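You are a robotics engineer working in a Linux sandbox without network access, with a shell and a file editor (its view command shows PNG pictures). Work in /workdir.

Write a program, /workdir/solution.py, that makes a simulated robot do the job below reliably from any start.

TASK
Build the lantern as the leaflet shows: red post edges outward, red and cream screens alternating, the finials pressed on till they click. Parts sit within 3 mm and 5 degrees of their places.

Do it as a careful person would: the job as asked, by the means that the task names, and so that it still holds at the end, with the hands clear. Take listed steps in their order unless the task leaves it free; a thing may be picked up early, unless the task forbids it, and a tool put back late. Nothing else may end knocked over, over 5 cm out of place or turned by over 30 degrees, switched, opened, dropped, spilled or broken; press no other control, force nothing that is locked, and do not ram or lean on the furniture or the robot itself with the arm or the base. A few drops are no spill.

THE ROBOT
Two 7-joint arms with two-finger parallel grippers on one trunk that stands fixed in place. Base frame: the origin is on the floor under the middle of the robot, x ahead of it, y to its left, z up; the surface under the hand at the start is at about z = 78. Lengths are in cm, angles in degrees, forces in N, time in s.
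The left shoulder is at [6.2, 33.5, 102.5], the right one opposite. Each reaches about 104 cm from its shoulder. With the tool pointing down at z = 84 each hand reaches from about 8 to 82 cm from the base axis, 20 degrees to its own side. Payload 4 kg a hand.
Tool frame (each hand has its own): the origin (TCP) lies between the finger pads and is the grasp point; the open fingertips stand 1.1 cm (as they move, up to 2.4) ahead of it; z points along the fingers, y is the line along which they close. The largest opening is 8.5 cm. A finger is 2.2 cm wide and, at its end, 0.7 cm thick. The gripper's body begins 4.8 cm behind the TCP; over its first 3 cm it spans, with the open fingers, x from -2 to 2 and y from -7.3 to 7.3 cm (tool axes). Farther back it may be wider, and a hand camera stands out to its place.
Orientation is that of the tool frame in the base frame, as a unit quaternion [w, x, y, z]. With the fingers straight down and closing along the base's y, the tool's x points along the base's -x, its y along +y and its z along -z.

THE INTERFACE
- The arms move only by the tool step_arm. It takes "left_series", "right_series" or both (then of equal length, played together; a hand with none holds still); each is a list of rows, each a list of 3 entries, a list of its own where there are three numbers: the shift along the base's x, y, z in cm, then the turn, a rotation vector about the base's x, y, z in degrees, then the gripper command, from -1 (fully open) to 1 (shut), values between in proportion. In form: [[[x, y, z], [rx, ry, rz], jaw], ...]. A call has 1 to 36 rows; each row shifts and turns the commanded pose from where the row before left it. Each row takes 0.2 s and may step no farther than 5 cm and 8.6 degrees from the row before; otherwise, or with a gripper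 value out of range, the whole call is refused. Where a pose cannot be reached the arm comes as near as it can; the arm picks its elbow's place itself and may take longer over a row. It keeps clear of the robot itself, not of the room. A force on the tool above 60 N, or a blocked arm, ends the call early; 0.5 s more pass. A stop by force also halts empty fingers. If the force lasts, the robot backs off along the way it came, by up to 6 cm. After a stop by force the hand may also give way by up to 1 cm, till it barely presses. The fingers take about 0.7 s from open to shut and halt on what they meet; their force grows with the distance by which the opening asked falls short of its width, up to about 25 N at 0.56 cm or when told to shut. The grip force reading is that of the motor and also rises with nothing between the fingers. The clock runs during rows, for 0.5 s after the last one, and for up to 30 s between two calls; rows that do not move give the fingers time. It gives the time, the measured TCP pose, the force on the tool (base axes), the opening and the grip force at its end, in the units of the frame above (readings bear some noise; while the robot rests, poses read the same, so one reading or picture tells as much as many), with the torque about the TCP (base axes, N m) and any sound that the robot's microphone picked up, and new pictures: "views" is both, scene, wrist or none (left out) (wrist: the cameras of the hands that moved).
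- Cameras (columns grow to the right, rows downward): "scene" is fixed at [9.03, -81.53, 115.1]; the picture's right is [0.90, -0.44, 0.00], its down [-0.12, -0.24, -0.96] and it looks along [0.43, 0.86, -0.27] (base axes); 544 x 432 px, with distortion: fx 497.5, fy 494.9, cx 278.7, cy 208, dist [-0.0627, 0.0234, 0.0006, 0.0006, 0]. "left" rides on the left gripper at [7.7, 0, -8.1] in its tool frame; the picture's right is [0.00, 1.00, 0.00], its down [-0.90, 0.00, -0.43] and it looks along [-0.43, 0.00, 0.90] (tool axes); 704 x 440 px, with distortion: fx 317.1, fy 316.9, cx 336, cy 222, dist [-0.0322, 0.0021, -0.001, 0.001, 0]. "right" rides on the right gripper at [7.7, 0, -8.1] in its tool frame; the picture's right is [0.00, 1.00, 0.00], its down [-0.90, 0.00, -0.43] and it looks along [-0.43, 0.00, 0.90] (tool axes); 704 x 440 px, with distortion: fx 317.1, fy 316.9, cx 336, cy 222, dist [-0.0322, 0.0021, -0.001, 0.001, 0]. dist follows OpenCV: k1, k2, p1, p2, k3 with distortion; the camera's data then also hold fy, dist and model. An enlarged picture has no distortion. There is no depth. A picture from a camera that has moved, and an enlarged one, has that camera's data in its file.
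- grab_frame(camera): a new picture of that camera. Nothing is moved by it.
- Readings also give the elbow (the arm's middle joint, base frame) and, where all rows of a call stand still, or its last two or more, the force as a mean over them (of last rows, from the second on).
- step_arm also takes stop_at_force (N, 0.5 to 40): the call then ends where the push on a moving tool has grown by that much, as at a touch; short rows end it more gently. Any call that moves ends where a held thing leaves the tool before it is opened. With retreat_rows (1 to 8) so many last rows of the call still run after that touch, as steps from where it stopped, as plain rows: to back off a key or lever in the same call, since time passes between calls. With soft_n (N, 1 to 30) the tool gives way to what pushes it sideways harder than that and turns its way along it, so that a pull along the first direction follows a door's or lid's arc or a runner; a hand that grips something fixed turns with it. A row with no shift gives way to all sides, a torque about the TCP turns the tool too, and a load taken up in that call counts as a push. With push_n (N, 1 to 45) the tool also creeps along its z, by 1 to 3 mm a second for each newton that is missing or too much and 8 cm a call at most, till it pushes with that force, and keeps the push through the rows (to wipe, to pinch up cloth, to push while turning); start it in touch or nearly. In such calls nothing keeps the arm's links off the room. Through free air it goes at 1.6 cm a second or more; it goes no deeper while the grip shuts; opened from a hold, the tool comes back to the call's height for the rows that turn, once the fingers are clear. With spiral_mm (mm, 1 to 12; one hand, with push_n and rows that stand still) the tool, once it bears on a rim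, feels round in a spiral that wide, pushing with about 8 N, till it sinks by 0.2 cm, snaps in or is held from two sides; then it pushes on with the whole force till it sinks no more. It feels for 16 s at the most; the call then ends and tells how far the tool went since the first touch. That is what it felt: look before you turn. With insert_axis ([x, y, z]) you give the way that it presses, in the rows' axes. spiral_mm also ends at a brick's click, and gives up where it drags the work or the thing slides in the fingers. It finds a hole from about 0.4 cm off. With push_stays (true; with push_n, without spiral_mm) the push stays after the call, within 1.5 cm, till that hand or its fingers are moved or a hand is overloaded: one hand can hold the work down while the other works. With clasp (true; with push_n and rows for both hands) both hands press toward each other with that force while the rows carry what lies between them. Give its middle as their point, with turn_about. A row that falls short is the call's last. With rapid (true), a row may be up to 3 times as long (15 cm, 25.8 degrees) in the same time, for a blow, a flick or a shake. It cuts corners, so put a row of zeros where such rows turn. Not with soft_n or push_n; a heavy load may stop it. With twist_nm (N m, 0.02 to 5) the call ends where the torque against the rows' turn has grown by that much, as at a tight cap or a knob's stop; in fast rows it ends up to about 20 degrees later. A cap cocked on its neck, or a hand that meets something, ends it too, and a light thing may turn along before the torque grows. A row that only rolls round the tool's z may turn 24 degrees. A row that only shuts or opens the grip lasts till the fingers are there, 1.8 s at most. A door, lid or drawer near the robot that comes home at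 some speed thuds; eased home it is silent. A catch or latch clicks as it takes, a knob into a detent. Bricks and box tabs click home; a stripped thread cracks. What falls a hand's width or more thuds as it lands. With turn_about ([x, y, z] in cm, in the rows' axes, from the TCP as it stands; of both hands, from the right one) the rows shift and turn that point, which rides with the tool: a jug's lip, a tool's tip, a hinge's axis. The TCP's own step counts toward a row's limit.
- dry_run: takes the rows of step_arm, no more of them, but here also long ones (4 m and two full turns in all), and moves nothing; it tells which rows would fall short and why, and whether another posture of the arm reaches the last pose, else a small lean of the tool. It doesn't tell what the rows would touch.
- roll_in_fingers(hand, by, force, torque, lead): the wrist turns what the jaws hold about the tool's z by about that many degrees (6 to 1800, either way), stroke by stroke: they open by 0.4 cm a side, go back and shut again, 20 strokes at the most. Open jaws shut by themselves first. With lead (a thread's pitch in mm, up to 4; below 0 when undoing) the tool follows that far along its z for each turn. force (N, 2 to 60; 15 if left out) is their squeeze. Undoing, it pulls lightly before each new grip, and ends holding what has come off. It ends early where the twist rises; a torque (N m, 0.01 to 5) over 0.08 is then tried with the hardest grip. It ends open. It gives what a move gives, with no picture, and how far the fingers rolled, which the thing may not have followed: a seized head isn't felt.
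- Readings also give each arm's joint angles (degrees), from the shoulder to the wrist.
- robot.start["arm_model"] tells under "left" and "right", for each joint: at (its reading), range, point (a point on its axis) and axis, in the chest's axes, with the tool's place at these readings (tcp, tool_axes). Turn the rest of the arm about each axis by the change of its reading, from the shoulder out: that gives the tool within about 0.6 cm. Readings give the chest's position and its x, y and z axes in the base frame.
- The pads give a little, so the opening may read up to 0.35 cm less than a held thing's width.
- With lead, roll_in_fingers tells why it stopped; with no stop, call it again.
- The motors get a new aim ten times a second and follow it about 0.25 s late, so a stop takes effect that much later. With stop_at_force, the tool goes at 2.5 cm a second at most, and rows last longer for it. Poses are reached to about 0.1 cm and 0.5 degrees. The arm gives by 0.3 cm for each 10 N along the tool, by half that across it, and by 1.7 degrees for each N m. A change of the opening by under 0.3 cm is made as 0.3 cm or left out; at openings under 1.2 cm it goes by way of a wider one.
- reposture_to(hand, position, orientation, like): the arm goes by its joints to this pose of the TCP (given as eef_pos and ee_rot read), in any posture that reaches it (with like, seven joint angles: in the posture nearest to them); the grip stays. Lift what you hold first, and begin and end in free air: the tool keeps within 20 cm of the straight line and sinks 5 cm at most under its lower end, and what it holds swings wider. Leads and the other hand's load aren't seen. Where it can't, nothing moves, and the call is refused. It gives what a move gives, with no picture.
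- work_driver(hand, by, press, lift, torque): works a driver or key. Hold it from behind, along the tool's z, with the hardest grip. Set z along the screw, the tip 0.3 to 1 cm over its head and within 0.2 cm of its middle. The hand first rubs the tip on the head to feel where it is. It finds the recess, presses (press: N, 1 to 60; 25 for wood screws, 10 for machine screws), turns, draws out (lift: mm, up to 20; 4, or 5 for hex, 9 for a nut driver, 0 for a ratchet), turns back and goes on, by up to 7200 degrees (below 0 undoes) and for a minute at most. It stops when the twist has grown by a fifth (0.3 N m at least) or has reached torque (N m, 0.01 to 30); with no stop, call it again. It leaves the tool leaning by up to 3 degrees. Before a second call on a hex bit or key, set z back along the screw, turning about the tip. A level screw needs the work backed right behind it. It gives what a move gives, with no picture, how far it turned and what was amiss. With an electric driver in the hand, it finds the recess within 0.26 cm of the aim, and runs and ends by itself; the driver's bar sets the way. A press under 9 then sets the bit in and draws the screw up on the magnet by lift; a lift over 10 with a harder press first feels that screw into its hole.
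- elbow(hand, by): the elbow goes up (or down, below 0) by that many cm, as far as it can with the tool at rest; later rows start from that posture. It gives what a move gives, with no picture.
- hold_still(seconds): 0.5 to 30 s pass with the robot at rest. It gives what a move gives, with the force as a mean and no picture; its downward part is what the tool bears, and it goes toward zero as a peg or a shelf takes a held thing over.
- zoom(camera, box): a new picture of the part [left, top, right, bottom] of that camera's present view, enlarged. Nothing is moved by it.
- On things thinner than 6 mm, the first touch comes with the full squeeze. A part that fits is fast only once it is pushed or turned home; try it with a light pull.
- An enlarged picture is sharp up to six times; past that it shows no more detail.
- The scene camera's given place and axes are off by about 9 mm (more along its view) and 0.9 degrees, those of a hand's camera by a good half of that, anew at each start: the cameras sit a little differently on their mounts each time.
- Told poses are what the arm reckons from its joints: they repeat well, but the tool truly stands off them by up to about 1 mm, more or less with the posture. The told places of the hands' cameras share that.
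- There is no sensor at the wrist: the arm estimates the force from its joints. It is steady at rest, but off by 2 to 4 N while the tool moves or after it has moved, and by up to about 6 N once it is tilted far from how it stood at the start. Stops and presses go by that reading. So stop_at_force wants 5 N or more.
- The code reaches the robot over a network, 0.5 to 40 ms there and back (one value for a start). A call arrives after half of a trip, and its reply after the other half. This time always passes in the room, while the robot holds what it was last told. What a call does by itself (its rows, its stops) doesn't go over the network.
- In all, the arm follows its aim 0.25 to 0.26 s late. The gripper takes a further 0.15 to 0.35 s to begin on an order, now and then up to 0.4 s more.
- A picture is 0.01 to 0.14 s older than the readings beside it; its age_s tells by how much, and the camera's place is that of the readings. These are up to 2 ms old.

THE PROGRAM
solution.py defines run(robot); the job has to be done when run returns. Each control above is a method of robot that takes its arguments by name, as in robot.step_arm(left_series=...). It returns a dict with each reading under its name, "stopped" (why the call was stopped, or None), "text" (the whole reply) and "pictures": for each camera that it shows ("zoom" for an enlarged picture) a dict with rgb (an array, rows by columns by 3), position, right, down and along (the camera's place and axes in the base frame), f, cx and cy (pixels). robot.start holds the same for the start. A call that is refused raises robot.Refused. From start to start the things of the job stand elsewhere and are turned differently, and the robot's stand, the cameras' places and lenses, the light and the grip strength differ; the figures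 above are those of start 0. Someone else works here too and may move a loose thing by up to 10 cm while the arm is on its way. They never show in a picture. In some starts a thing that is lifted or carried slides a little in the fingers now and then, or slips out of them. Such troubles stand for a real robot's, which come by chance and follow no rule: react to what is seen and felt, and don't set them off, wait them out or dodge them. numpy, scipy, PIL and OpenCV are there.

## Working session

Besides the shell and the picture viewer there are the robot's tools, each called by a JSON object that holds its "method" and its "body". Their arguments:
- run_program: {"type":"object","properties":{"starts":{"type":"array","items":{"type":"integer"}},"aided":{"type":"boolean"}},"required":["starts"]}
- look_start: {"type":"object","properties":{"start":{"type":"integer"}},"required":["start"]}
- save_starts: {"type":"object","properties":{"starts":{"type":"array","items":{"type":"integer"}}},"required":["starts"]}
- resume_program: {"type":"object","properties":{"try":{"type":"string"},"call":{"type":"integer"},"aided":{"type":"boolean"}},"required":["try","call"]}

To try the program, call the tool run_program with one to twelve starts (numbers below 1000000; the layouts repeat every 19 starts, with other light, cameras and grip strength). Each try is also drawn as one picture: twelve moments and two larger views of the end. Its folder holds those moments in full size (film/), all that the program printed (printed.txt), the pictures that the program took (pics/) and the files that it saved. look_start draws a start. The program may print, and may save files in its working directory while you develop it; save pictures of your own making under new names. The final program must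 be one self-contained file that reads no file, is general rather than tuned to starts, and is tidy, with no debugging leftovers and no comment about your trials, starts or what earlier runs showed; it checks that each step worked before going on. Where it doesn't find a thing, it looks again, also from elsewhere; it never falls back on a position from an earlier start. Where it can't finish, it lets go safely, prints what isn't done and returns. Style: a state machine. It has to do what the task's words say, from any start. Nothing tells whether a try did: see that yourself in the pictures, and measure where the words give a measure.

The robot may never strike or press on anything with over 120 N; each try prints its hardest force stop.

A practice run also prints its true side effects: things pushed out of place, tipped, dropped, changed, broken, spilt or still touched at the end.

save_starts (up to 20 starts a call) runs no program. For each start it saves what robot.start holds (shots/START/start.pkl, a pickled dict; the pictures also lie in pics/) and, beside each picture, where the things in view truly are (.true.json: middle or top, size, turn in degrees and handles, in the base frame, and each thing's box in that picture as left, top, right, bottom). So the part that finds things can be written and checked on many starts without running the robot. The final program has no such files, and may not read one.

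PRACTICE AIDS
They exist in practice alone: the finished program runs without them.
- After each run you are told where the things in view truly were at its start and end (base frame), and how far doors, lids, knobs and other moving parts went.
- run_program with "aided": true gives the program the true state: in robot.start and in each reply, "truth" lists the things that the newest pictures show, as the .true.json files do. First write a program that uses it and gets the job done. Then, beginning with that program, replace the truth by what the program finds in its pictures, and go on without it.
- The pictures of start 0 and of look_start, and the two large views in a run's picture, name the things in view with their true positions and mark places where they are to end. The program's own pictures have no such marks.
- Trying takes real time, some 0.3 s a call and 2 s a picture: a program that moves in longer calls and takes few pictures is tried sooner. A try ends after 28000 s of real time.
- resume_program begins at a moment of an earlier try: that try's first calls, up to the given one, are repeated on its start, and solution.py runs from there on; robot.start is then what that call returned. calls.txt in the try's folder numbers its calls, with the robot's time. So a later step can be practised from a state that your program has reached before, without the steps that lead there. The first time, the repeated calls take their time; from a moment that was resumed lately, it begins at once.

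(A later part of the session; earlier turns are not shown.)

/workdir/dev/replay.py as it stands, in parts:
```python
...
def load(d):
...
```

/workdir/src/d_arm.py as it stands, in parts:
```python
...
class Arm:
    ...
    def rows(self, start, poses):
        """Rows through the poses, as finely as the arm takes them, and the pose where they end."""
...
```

{"method": "run_program", "body": {"starts": [50,51,52,53,54,55,56,57,58,59,60,61]}}

```text
start 50: the program ran to its end; ended at 895 s after 578 calls; force stops 0; side effects: none; picture: runs/026_start50/film.png
truly, at the start (base frame, cm): lantern base middle [43.0, -1.4, 79.3], turned -91.0 degrees; battery candle middle [32.0, 22.4, 82.8], turned -45.0 degrees; top ring middle [39.4, -25.2, 80.5], turned -90.0 degrees; lantern post middle [48.0, 32.1, 86.7], turned -90.0 degrees; lantern screen middle [51.9, -30.4, 84.7], turned -90.0 degrees; lantern post middle [48.0, 25.1, 86.7], turned -90.0 degrees; lantern screen middle [51.8, -20.0, 84.7], turned -90.0 degrees; lantern post middle [48.0, 18.1, 86.7], turned -90.0 degrees; lantern screen middle [56.3, -19.9, 84.7], turned -90.0 degrees; lantern post middle [55.0, 32.1, 86.7], turned -90.0 degrees; lantern screen middle [56.4, -30.3, 84.7], turned -90.0 degrees; lantern post middle [55.0, 25.1, 86.7], turned -90.0 degrees; lantern screen middle [60.9, -30.3, 84.7], turned -90.0 degrees; lantern post middle [55.0, 18.1, 86.7], turned -90.0 degrees; lantern screen middle [60.8, -19.9, 84.7], turned -90.0 degrees; brass finial middle [34.5, 32.3, 79.7], turned 169.0 degrees
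truly, at the end (base frame, cm): lantern base middle [43.0, -1.4, 79.3], turned -91.0 degrees; battery candle middle [42.9, -1.4, 83.2], turned -31.0 degrees; top ring middle [43.0, -1.4, 93.2], turned -91.0 degrees; lantern post middle [49.9, 2.5, 87.0], turned 29.0 degrees; lantern screen middle [46.6, 4.6, 86.6], turned -31.0 degrees; lantern post middle [42.9, -9.2, 87.0], turned -92.0 degrees; lantern screen middle [39.4, -7.3, 86.6], turned -30.0 degrees; lantern post middle [36.3, 2.7, 87.1], turned 150.0 degrees; lantern screen middle [36.2, -1.3, 86.6], turned -91.0 degrees; lantern post middle [36.2, -5.2, 87.0], turned -151.0 degrees; lantern post middle [49.8, -5.4, 87.1], turned -31.0 degrees; lantern screen middle [46.5, -7.4, 86.6], turned -151.0 degrees; lantern post middle [43.2, 6.5, 87.0], turned 89.0 degrees; lantern screen middle [39.7, 4.7, 86.6], turned -151.0 degrees; brass finial middle [42.9, -9.4, 95.0], turned 161.0 degrees; brass finial middle [36.0, -5.3, 95.0], turned 163.0 degrees
the lantern is built

start 51: the program ran to its end; ended at 1052 s after 649 calls; force stops 0; side effects: none; picture: runs/026_start51/film.png
truly, at the start (base frame, cm): lantern base middle [55.6, -6.6, 79.3], turned -89.0 degrees; battery candle middle [43.7, 15.9, 82.8], turned 137.0 degrees; top ring middle [49.3, -34.5, 80.5], turned -87.0 degrees; lantern post middle [58.0, 27.1, 86.7], turned -90.0 degrees; lantern screen middle [62.1, -39.0, 84.7], turned -87.0 degrees; lantern post middle [58.0, 20.1, 86.7], turned -90.0 degrees; lantern screen middle [61.6, -28.6, 84.7], turned -87.0 degrees; lantern post middle [58.0, 13.1, 86.7], turned -90.0 degrees; lantern screen middle [66.1, -28.4, 84.7], turned -87.0 degrees; lantern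 post middle [65.0, 27.1, 86.7], turned -90.0 degrees; lantern screen middle [66.6, -38.8, 84.7], turned -87.0 degrees; lantern post middle [65.0, 20.1, 86.7], turned -90.0 degrees; lantern screen middle [71.1, -38.6, 84.7], turned -87.0 degrees; lantern post middle [65.0, 13.1, 86.7], turned -90.0 degrees; lantern screen middle [70.5, -28.2, 84.7], turned -87.0 degrees; brass finial middle [41.6, 29.2, 79.7], turned 55.0 degrees
truly, at the end (base frame, cm): lantern base middle [50.9, -3.7, 79.3], turned -85.0 degrees; battery candle middle [50.9, -3.6, 83.2], turned 2.0 degrees; top ring middle [50.9, -3.7, 93.2], turned -85.0 degrees; lantern post middle [44.5, -8.2, 87.0], turned -145.0 degrees; lantern screen middle [57.8, -3.1, 86.6], turned -84.0 degrees; lantern post middle [51.6, -11.5, 87.0], turned -84.0 degrees; lantern screen middle [54.9, -9.3, 86.6], turned -145.0 degrees; lantern post middle [50.2, 4.1, 87.0], turned 95.0 degrees; lantern screen middle [47.0, 2.0, 86.6], turned -145.0 degrees; lantern post middle [58.0, -7.0, 87.1], turned -25.0 degrees; lantern screen middle [53.8, 2.6, 86.6], turned -25.0 degrees; lantern post middle [57.4, 0.8, 87.0], turned 33.0 degrees; lantern screen middle [47.9, -9.9, 86.6], turned -25.0 degrees; lantern post middle [43.8, -0.4, 87.1], turned 155.0 degrees; lantern screen middle [44.0, -4.3, 86.6], turned -85.0 degrees; brass finial middle [43.7, -0.3, 95.0], turned -143.0 degrees
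relay: the part slipped out of the fingers
the lantern is built

start 52: the program ran to its end; ended at 966 s after 593 calls; force stops 0; side effects: none; picture: runs/026_start52/film.png
truly, at the start (base frame, cm): lantern base middle [48.5, -2.0, 79.3], turned -82.0 degrees; battery candle middle [34.1, 14.8, 82.8], turned -128.0 degrees; top ring middle [39.4, -27.0, 80.5], turned -91.0 degrees; lantern post middle [48.0, 32.1, 86.7], turned -90.0 degrees; lantern screen middle [51.8, -32.4, 84.7], turned -91.0 degrees; lantern post middle [48.0, 25.1, 86.7], turned -90.0 degrees; lantern screen middle [52.0, -22.0, 84.7], turned -91.0 degrees; lantern post middle [48.0, 18.1, 86.7], turned -90.0 degrees; lantern screen middle [56.5, -22.1, 84.7], turned -91.0 degrees; lantern post middle [55.0, 32.1, 86.7], turned -90.0 degrees; lantern screen middle [56.3, -32.5, 84.7], turned -91.0 degrees; lantern post middle [55.0, 25.1, 86.7], turned -90.0 degrees; lantern screen middle [60.8, -32.6, 84.7], turned -91.0 degrees; lantern post middle [55.0, 18.1, 86.7], turned -90.0 degrees; lantern screen middle [61.0, -22.2, 84.7], turned -91.0 degrees; brass finial middle [34.0, 33.5, 80.0], turned -90.0 degrees
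truly, at the end (base frame, cm): lantern base middle [48.5, -2.0, 79.3], turned -82.0 degrees; battery candle middle [48.4, -2.0, 83.2], turned -120.0 degrees; top ring middle [48.5, -1.9, 93.2], turned -82.0 degrees; lantern post middle [47.4, 5.8, 87.0], turned 98.0 degrees; lantern screen middle [44.3, 3.6, 86.6], turned -142.0 degrees; lantern post middle [55.8, -4.9, 87.1], turned -22.0 degrees; lantern screen middle [52.8, -7.3, 86.6], turned -142.0 degrees; lantern post middle [41.2, 1.0, 87.1], turned 158.0 degrees; lantern screen middle [45.9, -8.4, 86.6], turned -22.0 degrees; lantern post middle [49.6, -9.7, 87.0], turned -80.0 degrees; lantern screen middle [51.1, 4.5, 86.6], turned -22.0 degrees; lantern post middle [54.7, 2.9, 87.0], turned 38.0 degrees; lantern screen middle [55.4, -0.9, 86.6], turned -82.0 degrees; lantern post middle [42.3, -6.8, 87.0], turned -142.0 degrees; lantern screen middle [41.6, -2.9, 86.6], turned -82.0 degrees; brass finial middle [55.9, -4.9, 95.0], turned -79.0 degrees
take: the finial lies otherwise than it seemed
the lantern is built

start 53: the program ran to its end; ended at 941 s after 601 calls; force stops 0; side effects: none; picture: runs/026_start53/film.png
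truly, at the start (base frame, cm): lantern base middle [53.2, -1.9, 79.3], turned 168.0 degrees; battery candle middle [36.4, 15.3, 82.8], turned 11.0 degrees; top ring middle [39.8, -27.2, 80.5], turned -95.0 degrees; lantern post middle [48.0, 32.1, 86.7], turned -90.0 degrees; lantern screen middle [51.8, -33.5, 84.7], turned -95.0 degrees; lantern post middle [48.0, 25.1, 86.7], turned -90.0 degrees; lantern screen middle [52.8, -23.1, 84.7], turned -95.0 degrees; lantern post middle [48.0, 18.1, 86.7], turned -90.0 degrees; lantern screen middle [57.2, -23.5, 84.7], turned -95.0 degrees; lantern post middle [55.0, 32.1, 86.7], turned -90.0 degrees; lantern screen middle [56.3, -33.9, 84.7], turned -95.0 degrees; lantern post middle [55.0, 25.1, 86.7], turned -90.0 degrees; lantern screen middle [60.8, -34.3, 84.7], turned -95.0 degrees; lantern post middle [55.0, 18.1, 86.7], turned -90.0 degrees; lantern screen middle [61.7, -23.9, 84.7], turned -95.0 degrees; brass finial middle [34.0, 33.5, 80.0], turned -90.0 degrees
truly, at the end (base frame, cm): lantern base middle [51.4, -2.3, 79.3], turned 169.0 degrees; battery candle middle [51.4, -2.2, 83.2], turned -75.0 degrees; top ring middle [51.4, -2.2, 93.2], turned -71.0 degrees; lantern post middle [53.9, -9.7, 87.0], turned -71.0 degrees; lantern screen middle [50.1, -9.1, 86.6], turned 169.0 degrees; lantern post middle [48.8, 5.2, 87.1], turned 109.0 degrees; lantern screen middle [56.7, -6.8, 86.6], turned -131.0 degrees; lantern post middle [56.6, 3.6, 87.0], turned 50.0 degrees; lantern screen middle [46.2, 2.3, 86.6], turned -131.0 degrees; lantern post middle [43.7, -0.7, 87.0], turned 169.0 degrees; lantern screen middle [52.7, 4.5, 86.6], turned -11.0 degrees; lantern post middle [59.1, -3.8, 87.0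], turned -11.0 degrees; lantern screen middle [57.9, 0.0, 86.6], turned -70.0 degrees; lantern post middle [46.2, -8.2, 87.1], turned -131.0 degrees; lantern screen middle [44.8, -4.4, 86.6], turned -71.0 degrees; brass finial middle [54.0, -9.9, 95.0], turned 48.0 degrees
take: the finial is not where it was
take: the finial lies otherwise than it seemed
the lantern is built

start 54: the program ran to its end; ended at 908 s after 576 calls; force stops 0; side effects: none; picture: runs/026_start54/film.png
truly, at the start (base frame, cm): lantern base middle [48.1, -2.1, 79.3], turned -179.0 degrees; battery candle middle [32.1, 18.7, 82.8], turned 37.0 degrees; top ring middle [38.8, -30.0, 80.5], turned -89.0 degrees; lantern post middle [48.0, 32.1, 86.7], turned -90.0 degrees; lantern screen middle [51.4, -34.8, 84.7], turned -89.0 degrees; lantern post middle [48.0, 25.1, 86.7], turned -90.0 degrees; lantern screen middle [51.2, -24.4, 84.7], turned -89.0 degrees; lantern post middle [48.0, 18.1, 86.7], turned -90.0 degrees; lantern screen middle [55.7, -24.3, 84.7], turned -89.0 degrees; lantern post middle [55.0, 32.1, 86.7], turned -90.0 degrees; lantern screen middle [55.9, -34.7, 84.7], turned -89.0 degrees; lantern post middle [55.0, 25.1, 86.7], turned -90.0 degrees; lantern screen middle [60.4, -34.6, 84.7], turned -89.0 degrees; lantern post middle [55.0, 18.1, 86.7], turned -90.0 degrees; lantern screen middle [60.2, -24.2, 84.7], turned -89.0 degrees; brass finial middle [32.2, 28.5, 79.7], turned 87.0 degrees
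truly, at the end (base frame, cm): lantern base middle [48.1, -2.1, 79.3], turned -179.0 degrees; battery candle middle [48.0, -2.1, 83.2], turned 53.0 degrees; top ring middle [48.1, -2.1, 93.2], turned -59.0 degrees; lantern post middle [44.1, 4.7, 87.1], turned 121.0 degrees; lantern screen middle [42.1, 1.3, 86.6], turned -119.0 degrees; lantern post middle [40.3, -2.2, 87.0], turned -179.0 degrees; lantern screen middle [54.2, -5.4, 86.6], turned -119.0 degrees; lantern post middle [52.0, 4.8, 87.0], turned 61.0 degrees; lantern screen middle [48.3, -9.0, 86.6], turned -179.0 degrees; lantern post middle [52.2, -8.8, 87.1], turned -59.0 degrees; lantern screen middle [42.2, -5.6, 86.6], turned -59.0 degrees; lantern post middle [44.3, -8.9, 87.0], turned -119.0 degrees; lantern screen middle [54.1, 1.5, 86.6], turned -59.0 degrees; lantern post middle [56.0, -1.9, 87.0], turned 1.0 degrees; lantern screen middle [48.1, 4.9, 86.6], turned -179.0 degrees; brass finial middle [44.0, 4.8, 95.0], turned -134.0 degrees
the lantern is built

start 55: the program ran to its end; ended at 933 s after 575 calls; force stops 0; side effects: none; picture: runs/026_start55/film.png
truly, at the start (base frame, cm): lantern base middle [46.8, -6.9, 79.3], turned 93.0 degrees; battery candle middle [37.7, 3.0, 80.0], turned -178.0 degrees; top ring middle [38.9, -32.8, 80.5], turned -89.0 degrees; lantern post middle [48.0, 27.1, 86.7], turned -90.0 degrees; lantern screen middle [51.5, -37.7, 84.7], turned -89.0 degrees; lantern post middle [48.0, 20.1, 86.7], turned -90.0 degrees; lantern screen middle [51.3, -27.3, 84.7], turned -89.0 degrees; lantern post middle [48.0, 13.1, 86.7], turned -90.0 degrees; lantern screen middle [55.8, -27.3, 84.7], turned -89.0 degrees; lantern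 post middle [55.0, 27.1, 86.7], turned -90.0 degrees; lantern screen middle [56.0, -37.7, 84.7], turned -89.0 degrees; lantern post middle [55.0, 20.1, 86.7], turned -90.0 degrees; lantern screen middle [60.5, -37.6, 84.7], turned -89.0 degrees; lantern post middle [55.0, 13.1, 86.7], turned -90.0 degrees; lantern screen middle [60.3, -27.2, 84.7], turned -89.0 degrees; brass finial middle [36.0, 30.0, 79.7], turned -69.0 degrees
truly, at the end (base frame, cm): lantern base middle [46.8, -6.9, 79.3], turned 93.0 degrees; battery candle middle [46.9, -6.8, 83.2], turned -168.0 degrees; top ring middle [46.8, -6.9, 93.2], turned -87.0 degrees; lantern post middle [46.3, 1.0, 87.1], turned 93.0 degrees; lantern screen middle [42.9, -1.0, 86.6], turned -147.0 degrees; lantern post middle [39.7, -3.3, 87.0], turned 154.0 degrees; lantern screen middle [49.9, -0.7, 86.6], turned -27.0 degrees; lantern post middle [53.4, -2.5, 87.0], turned 35.0 degrees; lantern screen middle [43.6, -13.1, 86.6], turned -27.0 degrees; lantern post middle [47.2, -14.7, 87.1], turned -87.0 degrees; lantern screen middle [50.6, -12.6, 86.6], turned -146.0 degrees; lantern post middle [53.8, -10.4, 87.0], turned -27.0 degrees; lantern post middle [40.2, -11.2, 87.0], turned -147.0 degrees; lantern screen middle [39.9, -7.2, 86.6], turned -87.0 degrees; brass finial middle [40.1, -11.3, 95.0], turned 152.0 degrees; brass finial middle [54.0, -10.4, 95.0], turned -161.0 degrees
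the lantern is built

start 56: the program ran to its end; ended at 950 s after 603 calls; force stops 0; side effects: none; picture: runs/026_start56/film.png
truly, at the start (base frame, cm): lantern base middle [39.5, -1.2, 79.3], turned 108.0 degrees; battery candle middle [38.0, 18.1, 82.8], turned -79.0 degrees; top ring middle [38.9, -28.1, 80.5], turned -87.0 degrees; lantern post middle [48.1, 31.6, 86.7], turned -89.0 degrees; lantern screen middle [51.6, -32.7, 84.7], turned -87.0 degrees; lantern post middle [48.2, 24.6, 86.7], turned -89.0 degrees; lantern screen middle [51.1, -22.3, 84.7], turned -87.0 degrees; lantern post middle [48.3, 17.6, 86.7], turned -89.0 degrees; lantern screen middle [55.6, -22.1, 84.7], turned -87.0 degrees; lantern post middle [55.1, 31.7, 86.7], turned -89.0 degrees; lantern screen middle [56.1, -32.5, 84.7], turned -87.0 degrees; lantern post middle [55.2, 24.7, 86.7], turned -89.0 degrees; lantern screen middle [60.6, -32.2, 84.7], turned -87.0 degrees; lantern post middle [55.3, 17.7, 86.7], turned -89.0 degrees; lantern screen middle [60.1, -21.8, 84.7], turned -87.0 degrees; brass finial middle [32.5, 27.4, 79.7], turned -44.0 degrees
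truly, at the end (base frame, cm): lantern base middle [39.5, -1.2, 79.3], turned 108.0 degrees; battery candle middle [39.4, -1.2, 83.2], turned -77.0 degrees; top ring middle [39.5, -1.2, 93.2], turned -72.0 degrees; lantern post middle [41.9, -8.7, 87.0], turned -71.0 degrees; lantern screen middle [38.0, -7.9, 86.6], turned -12.0 degrees; lantern post middle [34.2, -7.0, 87.0], turned -132.0 degrees; lantern screen middle [32.9, -3.3, 86.6], turned -72.0 degrees; lantern post middle [44.8, 4.6, 87.0], turned 49.0 degrees; lantern screen middle [34.4, 3.5, 86.6], turned -132.0 degrees; lantern post middle [31.9, 0.5, 87.0], turned 168.0 degrees; lantern screen middle [41.0, 5.6, 86.6], turned -13.0 degrees; lantern post middle [47.2, -2.8, 87.0], turned -12.0 degrees; lantern screen middle [46.2, 0.9, 86.6], turned -72.0 degrees; lantern post middle [37.1, 6.3, 87.0], turned 108.0 degrees; lantern screen middle [44.6, -5.8, 86.6], turned -132.0 degrees; brass finial middle [37.1, 6.4, 95.0], turned 47.0 degrees
take: the part slipped out of the fingers
relay: the part slipped out of the fingers
take: the part slipped out of the fingers
take: the fingers did not get the finial
take: the finial is not where it was
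the lantern is built

start 57: the program ran to its end; ended at 893 s after 570 calls; force stops 0; side effects: none; picture: runs/026_start57/film.png
truly, at the start (base frame, cm): lantern base middle [44.6, -2.9, 79.3], turned 13.0 degrees; battery candle middle [39.5, 8.4, 80.0], turned -16.0 degrees; top ring middle [40.1, -27.8, 80.5], turned -95.0 degrees; lantern post middle [48.0, 32.1, 86.7], turned -90.0 degrees; lantern screen middle [52.1, -34.0, 84.7], turned -95.0 degrees; lantern post middle [48.0, 25.1, 86.7], turned -90.0 degrees; lantern screen middle [52.9, -23.6, 84.7], turned -95.0 degrees; lantern post middle [48.0, 18.1, 86.7], turned -90.0 degrees; lantern screen middle [57.4, -24.0, 84.7], turned -95.0 degrees; lantern post middle [55.0, 32.1, 86.7], turned -90.0 degrees; lantern screen middle [56.6, -34.3, 84.7], turned -95.0 degrees; lantern post middle [55.0, 25.1, 86.7], turned -90.0 degrees; lantern screen middle [61.1, -34.7, 84.7], turned -95.0 degrees; lantern post middle [55.0, 18.1, 86.7], turned -90.0 degrees; lantern screen middle [61.9, -24.3, 84.7], turned -95.0 degrees; brass finial middle [32.2, 19.0, 79.7], turned -72.0 degrees
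truly, at the end (base frame, cm): lantern base middle [44.6, -2.9, 79.3], turned 13.0 degrees; battery candle middle [44.6, -2.9, 83.2], turned 77.0 degrees; top ring middle [44.6, -2.9, 93.2], turned -107.0 degrees; lantern post middle [50.0, -8.6, 87.0], turned -47.0 degrees; lantern screen middle [46.2, -9.7, 86.6], turned -166.0 degrees; lantern post middle [42.4, -10.5, 87.1], turned -107.0 degrees; lantern screen middle [43.1, 3.8, 86.6], turned -166.0 degrees; lantern post middle [46.9, 4.6, 87.1], turned 73.0 degrees; lantern screen middle [38.0, -0.9, 86.6], turned -107.0 degrees; lantern post middle [37.0, -4.7, 87.0], turned -166.0 degrees; lantern screen middle [51.3, -4.8, 86.6], turned -107.0 degrees; lantern post middle [52.3, -1.1, 87.0], turned 13.0 degrees; lantern screen middle [49.6, 1.9, 86.6], turned -47.0 degrees; lantern post middle [39.2, 2.8, 87.0], turned 133.0 degrees; lantern screen middle [39.6, -7.7, 86.6], turned -47.0 degrees; brass finial middle [50.1, -8.7, 95.0], turned 58.0 degrees
the lantern is built

start 58: the program ran to its end; ended at 952 s after 615 calls; force stops 0; side effects: none; picture: runs/026_start58/film.png
truly, at the start (base frame, cm): lantern base middle [52.5, -8.2, 79.3], turned 178.0 degrees; battery candle middle [37.8, 14.6, 82.8], turned -31.0 degrees; top ring middle [45.1, -33.3, 80.5], turned -93.0 degrees; lantern post middle [56.3, 28.2, 86.7], turned -100.0 degrees; lantern screen middle [57.3, -39.3, 84.7], turned -93.0 degrees; lantern post middle [55.1, 21.3, 86.7], turned -100.0 degrees; lantern screen middle [57.9, -28.9, 84.7], turned -93.0 degrees; lantern post middle [53.9, 14.4, 86.7], turned -100.0 degrees; lantern screen middle [62.4, -29.1, 84.7], turned -93.0 degrees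; lantern post middle [63.2, 27.0, 86.7], turned -100.0 degrees; lantern screen middle [61.8, -39.5, 84.7], turned -93.0 degrees; lantern post middle [62.0, 20.1, 86.7], turned -100.0 degrees; lantern screen middle [66.3, -39.8, 84.7], turned -93.0 degrees; lantern post middle [60.8, 13.2, 86.7], turned -100.0 degrees; lantern screen middle [66.9, -29.4, 84.7], turned -93.0 degrees; brass finial middle [51.3, 26.9, 79.7], turned -92.0 degrees
truly, at the end (base frame, cm): lantern base middle [50.0, -5.1, 79.3], turned 177.0 degrees; battery candle middle [50.0, -4.9, 83.2], turned -123.0 degrees; top ring middle [50.0, -5.1, 93.2], turned -123.0 degrees; lantern post middle [42.1, -4.7, 87.1], turned 177.0 degrees; lantern screen middle [44.1, -1.3, 86.6], turned -123.0 degrees; lantern post middle [53.6, -12.0, 87.0], turned -64.0 degrees; lantern screen middle [50.3, 1.9, 86.6], turned 177.0 degrees; lantern post middle [57.9, -5.4, 87.1], turned -3.0 degrees; lantern screen middle [49.6, -12.0, 86.6], turned 178.0 degrees; lantern post middle [46.4, 1.9, 87.0], turned 118.0 degrees; lantern screen middle [43.8, -8.2, 86.6], turned -63.0 degrees; lantern post middle [45.7, -11.7, 87.0], turned -123.0 degrees; lantern screen middle [56.2, -1.9, 86.6], turned -62.0 degrees; lantern post middle [54.2, 1.6, 87.0], turned 56.0 degrees; lantern screen middle [55.9, -8.8, 86.6], turned -122.0 degrees; brass finial middle [54.3, 1.7, 95.0], turned -122.0 degrees
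the lantern is built

start 59: the program ran to its end; ended at 923 s after 584 calls; force stops 0; side effects: none; picture: runs/026_start59/film.png
truly, at the start (base frame, cm): lantern base middle [41.6, -2.2, 79.3], turned 87.0 degrees; battery candle middle [42.4, 17.0, 82.8], turned -156.0 degrees; top ring middle [39.3, -26.0, 80.5], turned -92.0 degrees; lantern post middle [48.0, 32.1, 86.7], turned -90.0 degrees; lantern screen middle [51.7, -31.5, 84.7], turned -92.0 degrees; lantern post middle [48.0, 25.1, 86.7], turned -90.0 degrees; lantern screen middle [52.0, -21.1, 84.7], turned -92.0 degrees; lantern post middle [48.0, 18.1, 86.7], turned -90.0 degrees; lantern screen middle [56.5, -21.2, 84.7], turned -92.0 degrees; lantern post middle [55.0, 32.1, 86.7], turned -90.0 degrees; lantern screen middle [56.2, -31.6, 84.7], turned -92.0 degrees; lantern post middle [55.0, 25.1, 86.7], turned -90.0 degrees; lantern screen middle [60.7, -31.7, 84.7], turned -92.0 degrees; lantern post middle [55.0, 18.1, 86.7], turned -90.0 degrees; lantern screen middle [61.0, -21.3, 84.7], turned -92.0 degrees; brass finial middle [34.0, 33.5, 80.0], turned -90.0 degrees
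truly, at the end (base frame, cm): lantern base middle [41.6, -2.2, 79.3], turned 87.0 degrees; battery candle middle [41.6, -2.4, 83.2], turned -160.0 degrees; top ring middle [41.6, -2.3, 93.2], turned -93.0 degrees; lantern post middle [34.6, -5.8, 87.0], turned -154.0 degrees; lantern screen middle [44.7, -8.4, 86.6], turned -153.0 degrees; lantern post middle [48.2, -6.6, 87.0], turned -33.0 degrees; lantern screen middle [37.8, -8.0, 86.6], turned -33.0 degrees; lantern post middle [42.1, 5.6, 87.1], turned 87.0 degrees; lantern post middle [48.7, 1.3, 87.0], turned 27.0 degrees; lantern screen middle [48.5, -2.7, 86.6], turned -94.0 degrees; lantern post middle [41.2, -10.1, 87.1], turned -93.0 degrees; lantern screen middle [45.4, 3.6, 86.6], turned -33.0 degrees; lantern post middle [35.1, 2.1, 87.0], turned 146.0 degrees; lantern screen middle [38.6, 4.0, 86.6], turned -153.0 degrees; brass finial middle [48.8, 1.4, 95.0], turned -81.0 degrees; brass finial middle [34.9, 2.1, 95.0], turned 86.0 degrees
carry: the part slipped out of the fingers
the lantern is built

start 60: the program ran to its end; ended at 861 s after 565 calls; force stops 0; side effects: none; picture: runs/026_start60/film.png
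truly, at the start (base frame, cm): lantern base middle [51.7, -0.9, 79.3], turned -95.0 degrees; battery candle middle [41.9, 21.9, 82.8], turned 146.0 degrees; top ring middle [40.1, -29.2, 80.5], turned -88.0 degrees; lantern post middle [48.0, 32.2, 86.7], turned -90.0 degrees; lantern screen middle [52.8, -33.9, 84.7], turned -88.0 degrees; lantern post middle [48.0, 25.2, 86.7], turned -90.0 degrees; lantern screen middle [52.4, -23.5, 84.7], turned -88.0 degrees; lantern post middle [48.0, 18.2, 86.7], turned -90.0 degrees; lantern screen middle [56.9, -23.3, 84.7], turned -88.0 degrees; lantern post middle [55.0, 32.2, 86.7], turned -90.0 degrees; lantern screen middle [57.3, -33.7, 84.7], turned -88.0 degrees; lantern post middle [55.0, 25.2, 86.7], turned -90.0 degrees; lantern screen middle [61.8, -33.5, 84.7], turned -88.0 degrees; lantern post middle [55.0, 18.2, 86.7], turned -90.0 degrees; lantern screen middle [61.4, -23.1, 84.7], turned -88.0 degrees; brass finial middle [33.8, 31.6, 79.7], turned -128.0 degrees
truly, at the end (base frame, cm): lantern base middle [50.9, -1.5, 79.3], turned -95.0 degrees; battery candle middle [51.0, -1.4, 83.2], turned -129.0 degrees; top ring middle [50.9, -1.5, 93.2], turned -95.0 degrees; lantern post middle [58.0, 1.8, 87.0], turned 25.0 degrees; lantern screen middle [53.9, -7.8, 86.6], turned -155.0 degrees; lantern post middle [50.2, -9.3, 87.0], turned -95.0 degrees; lantern post middle [44.4, 3.0, 87.1], turned 145.0 degrees; lantern screen middle [44.0, -0.9, 86.6], turned -95.0 degrees; lantern post middle [57.4, -6.0, 87.1], turned -34.0 degrees; lantern screen middle [46.9, -7.2, 86.6], turned -35.0 degrees; lantern post middle [43.8, -4.9, 87.0], turned -155.0 degrees; lantern screen middle [54.8, 4.2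, 86.6], turned -35.0 degrees; lantern post middle [51.6, 6.3, 87.0], turned 85.0 degrees; lantern screen middle [48.0, 4.8, 86.6], turned -155.0 degrees; brass finial middle [58.2, 1.9, 95.0], turned 117.0 degrees; brass finial middle [51.6, 6.5, 95.0], turned -138.0 degrees
the lantern is built

start 61: the program ran to its end; ended at 988 s after 631 calls; force stops 0; side effects: none; picture: runs/026_start61/film.png
truly, at the start (base frame, cm): lantern base middle [47.3, -2.3, 79.3], turned 7.0 degrees; battery candle middle [41.2, 8.5, 80.6], turned 175.0 degrees; top ring middle [40.2, -25.5, 80.5], turned -94.0 degrees; lantern post middle [48.0, 32.1, 86.7], turned -90.0 degrees; lantern screen middle [52.3, -31.4, 84.7], turned -94.0 degrees; lantern post middle [48.0, 25.1, 86.7], turned -90.0 degrees; lantern screen middle [53.0, -21.1, 84.7], turned -94.0 degrees; lantern post middle [48.0, 18.1, 86.7], turned -90.0 degrees; lantern screen middle [57.5, -21.3, 84.7], turned -94.0 degrees; lantern post middle [55.0, 32.1, 86.7], turned -90.0 degrees; lantern screen middle [56.8, -31.7, 84.7], turned -94.0 degrees; lantern post middle [55.0, 25.1, 86.7], turned -90.0 degrees; lantern screen middle [61.3, -32.0, 84.7], turned -94.0 degrees; lantern post middle [55.0, 18.1, 86.7], turned -90.0 degrees; lantern screen middle [62.0, -21.6, 84.7], turned -94.0 degrees; brass finial middle [34.4, 35.7, 79.7], turned 109.0 degrees
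truly, at the end (base frame, cm): lantern base middle [47.3, -2.3, 79.3], turned 7.0 degrees; battery candle middle [47.3, -2.4, 83.2], turned 112.0 degrees; top ring middle [47.3, -2.3, 93.2], turned -113.0 degrees; lantern post middle [44.2, -9.5, 87.0], turned -113.0 degrees; lantern screen middle [48.2, -9.2, 86.6], turned -172.0 degrees; lantern post middle [42.6, 4.0, 87.0], turned 127.0 degrees; lantern screen middle [46.5, 4.7, 86.6], turned -173.0 degrees; lantern post middle [50.3, 5.0, 87.1], turned 67.0 degrees; lantern post middle [39.5, -3.3, 87.1], turned -173.0 degrees; lantern screen middle [53.7, -4.9, 86.6], turned -113.0 degrees; lantern post middle [52.0, -8.6, 87.1], turned -53.0 degrees; lantern screen middle [52.8, 1.9, 86.6], turned -53.0 degrees; lantern post middle [55.1, -1.3, 87.0], turned 7.0 degrees; lantern screen middle [41.8, -6.5, 86.6], turned -53.0 degrees; brass finial middle [39.4, -3.3, 95.0], turned 23.0 degrees; brass finial middle [55.2, -1.3, 95.0], turned 68.0 degrees
take: the finial is not where it was
carry: the part slipped out of the fingers
take: the finial lies otherwise than it seemed
take: the part slipped out of the fingers
take: the finial lies otherwise than it seemed
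the lantern is built
```

```bash
cd /workdir; ls runs/026_start50 runs/026_start50/film; tail -5 runs/026_start50/calls.txt; cp -r src /tmp/src_026; cp solution.py /tmp/solution_026.py
```

```text
runs/026_start50:
calls.txt
film
film.png
pics
printed.txt
solution.py

runs/026_start50/film:
00_0s.png
01_25s.png
02_85s.png
03_118s.png
04_148s.png
05_217s.png
06_277s.png
07_389s.png
08_483s.png
09_601s.png
10_827s.png
11_895s.png
574 888.2 s grab_frame
575 889.6 s dry_run
576 892.5 s step_arm
577 892.5 s dry_run
578 894.6 s step_arm
```

View /workdir/runs/026_start50/film.png

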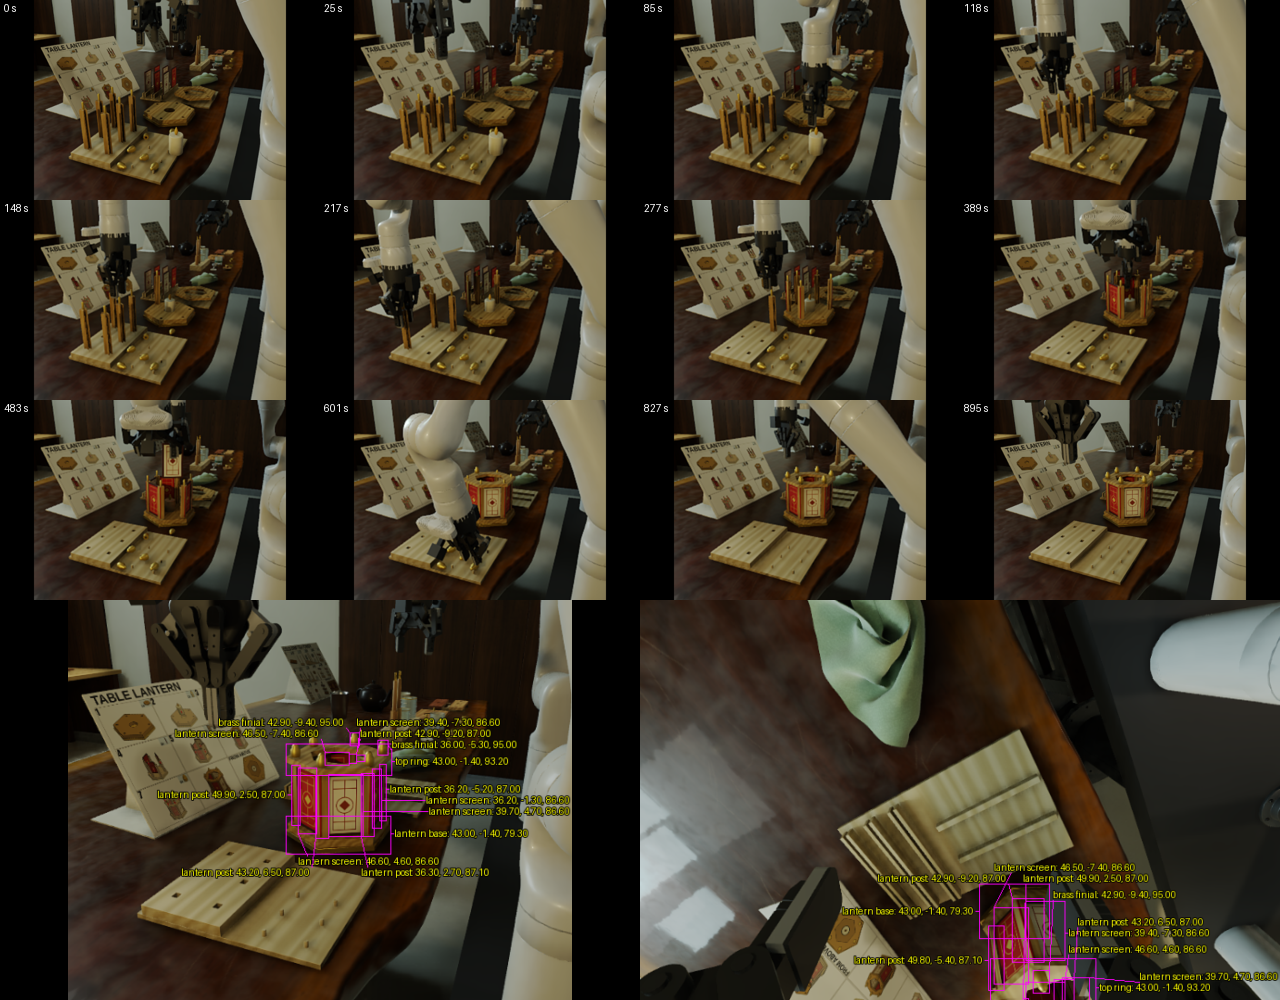

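```bash
cd /workdir && ls runs/026_start50/pics | tail -12; ls runs/026_start50/pics | wc -l; cat runs/026_start50/pics/$(ls runs/026_start50/pics | grep json | tail -1)
```

```text
599_left.json
599_left.png
605_left.json
605_left.png
608_left.json
608_left.png
617_left.json
617_left.png
620_left.json
620_left.png
623_left.json
623_left.png
344
{"position": [44.99, 7.61, 122.49], "right": [0.9745, -0.2239, 0.0098], "down": [-0.2185, -0.9394, 0.2643], "along": [-0.0499, -0.2597, -0.9644], "f": 317.1, "cx": 336.0, "cy": 222.0, "fy": 316.9, "dist": [-0.0322, 0.0021, -0.001, 0.001, 0], "model": "radial", "age_s": 0.046}
```

```bash
cd /workdir && cat > dev/ends.py <<'EOF'
"""ends.py PREFIX S1 S2 ... : the last three left-hand pictures of each run, cut round the lantern -> /tmp/a.png"""
import sys,glob,json,os,numpy as np,cv2
pre=sys.argv[1]; rows=[]
for a in sys.argv[2:]:
    s,x,y=a.split(','); c=np.array([float(x),float(y),89.5])
    d='/workdir/runs/%s_start%s/pics/'%(pre,s)
    fs=sorted(glob.glob(d+'*_left.png'),key=lambda f:int(os.path.basename(f).split('_')[0]))[-3:]
    row=[]
    for f in fs:
        j=json.load(open(f[:-3]+'json')); im=cv2.imread(f); v=c-j['position']; z=v@j['along']
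        u,w=j['cx']+j['f']*(v@j['right'])/z,j['cy']+j['f']*(v@j['down'])/z; r=j['f']*14/z; k=150/r
        out=cv2.warpAffine(im,np.float32([[k,0,150-k*u],[0,k,150-k*w]]),(300,300),flags=cv2.INTER_CUBIC)
        g=np.percentile(out,99); out=np.uint8(255*np.clip(out/g,0,1)**0.75)
        row.append(out)
    cv2.putText(row[0],s,(4,22),0,0.8,(0,255,0),2)
    rows.append(np.hstack(row))
if len(rows)%2: rows.append(0*rows[0])
cv2.imwrite('/tmp/a.png',np.vstack([np.hstack(rows[i:i+2]) for i in range(0,len(rows),2)]))
EOF
rm -f /tmp/a.png; python3 dev/ends.py 026 50,43,-1.4 51,50.9,-3.7 52,48.5,-2 53,51.4,-2.3 54,48.1,-2.1 55,46.8,-6.9; cp /tmp/a.png /tmp/e1.png; python3 dev/ends.py 026 56,39.5,-1.2 57,44.6,-2.9 58,50,-5.1 59,41.6,-2.2 60,50.9,-1.5 61,47.3,-2.3; cp /tmp/a.png /tmp/e2.png
```

```text
(no output)
```

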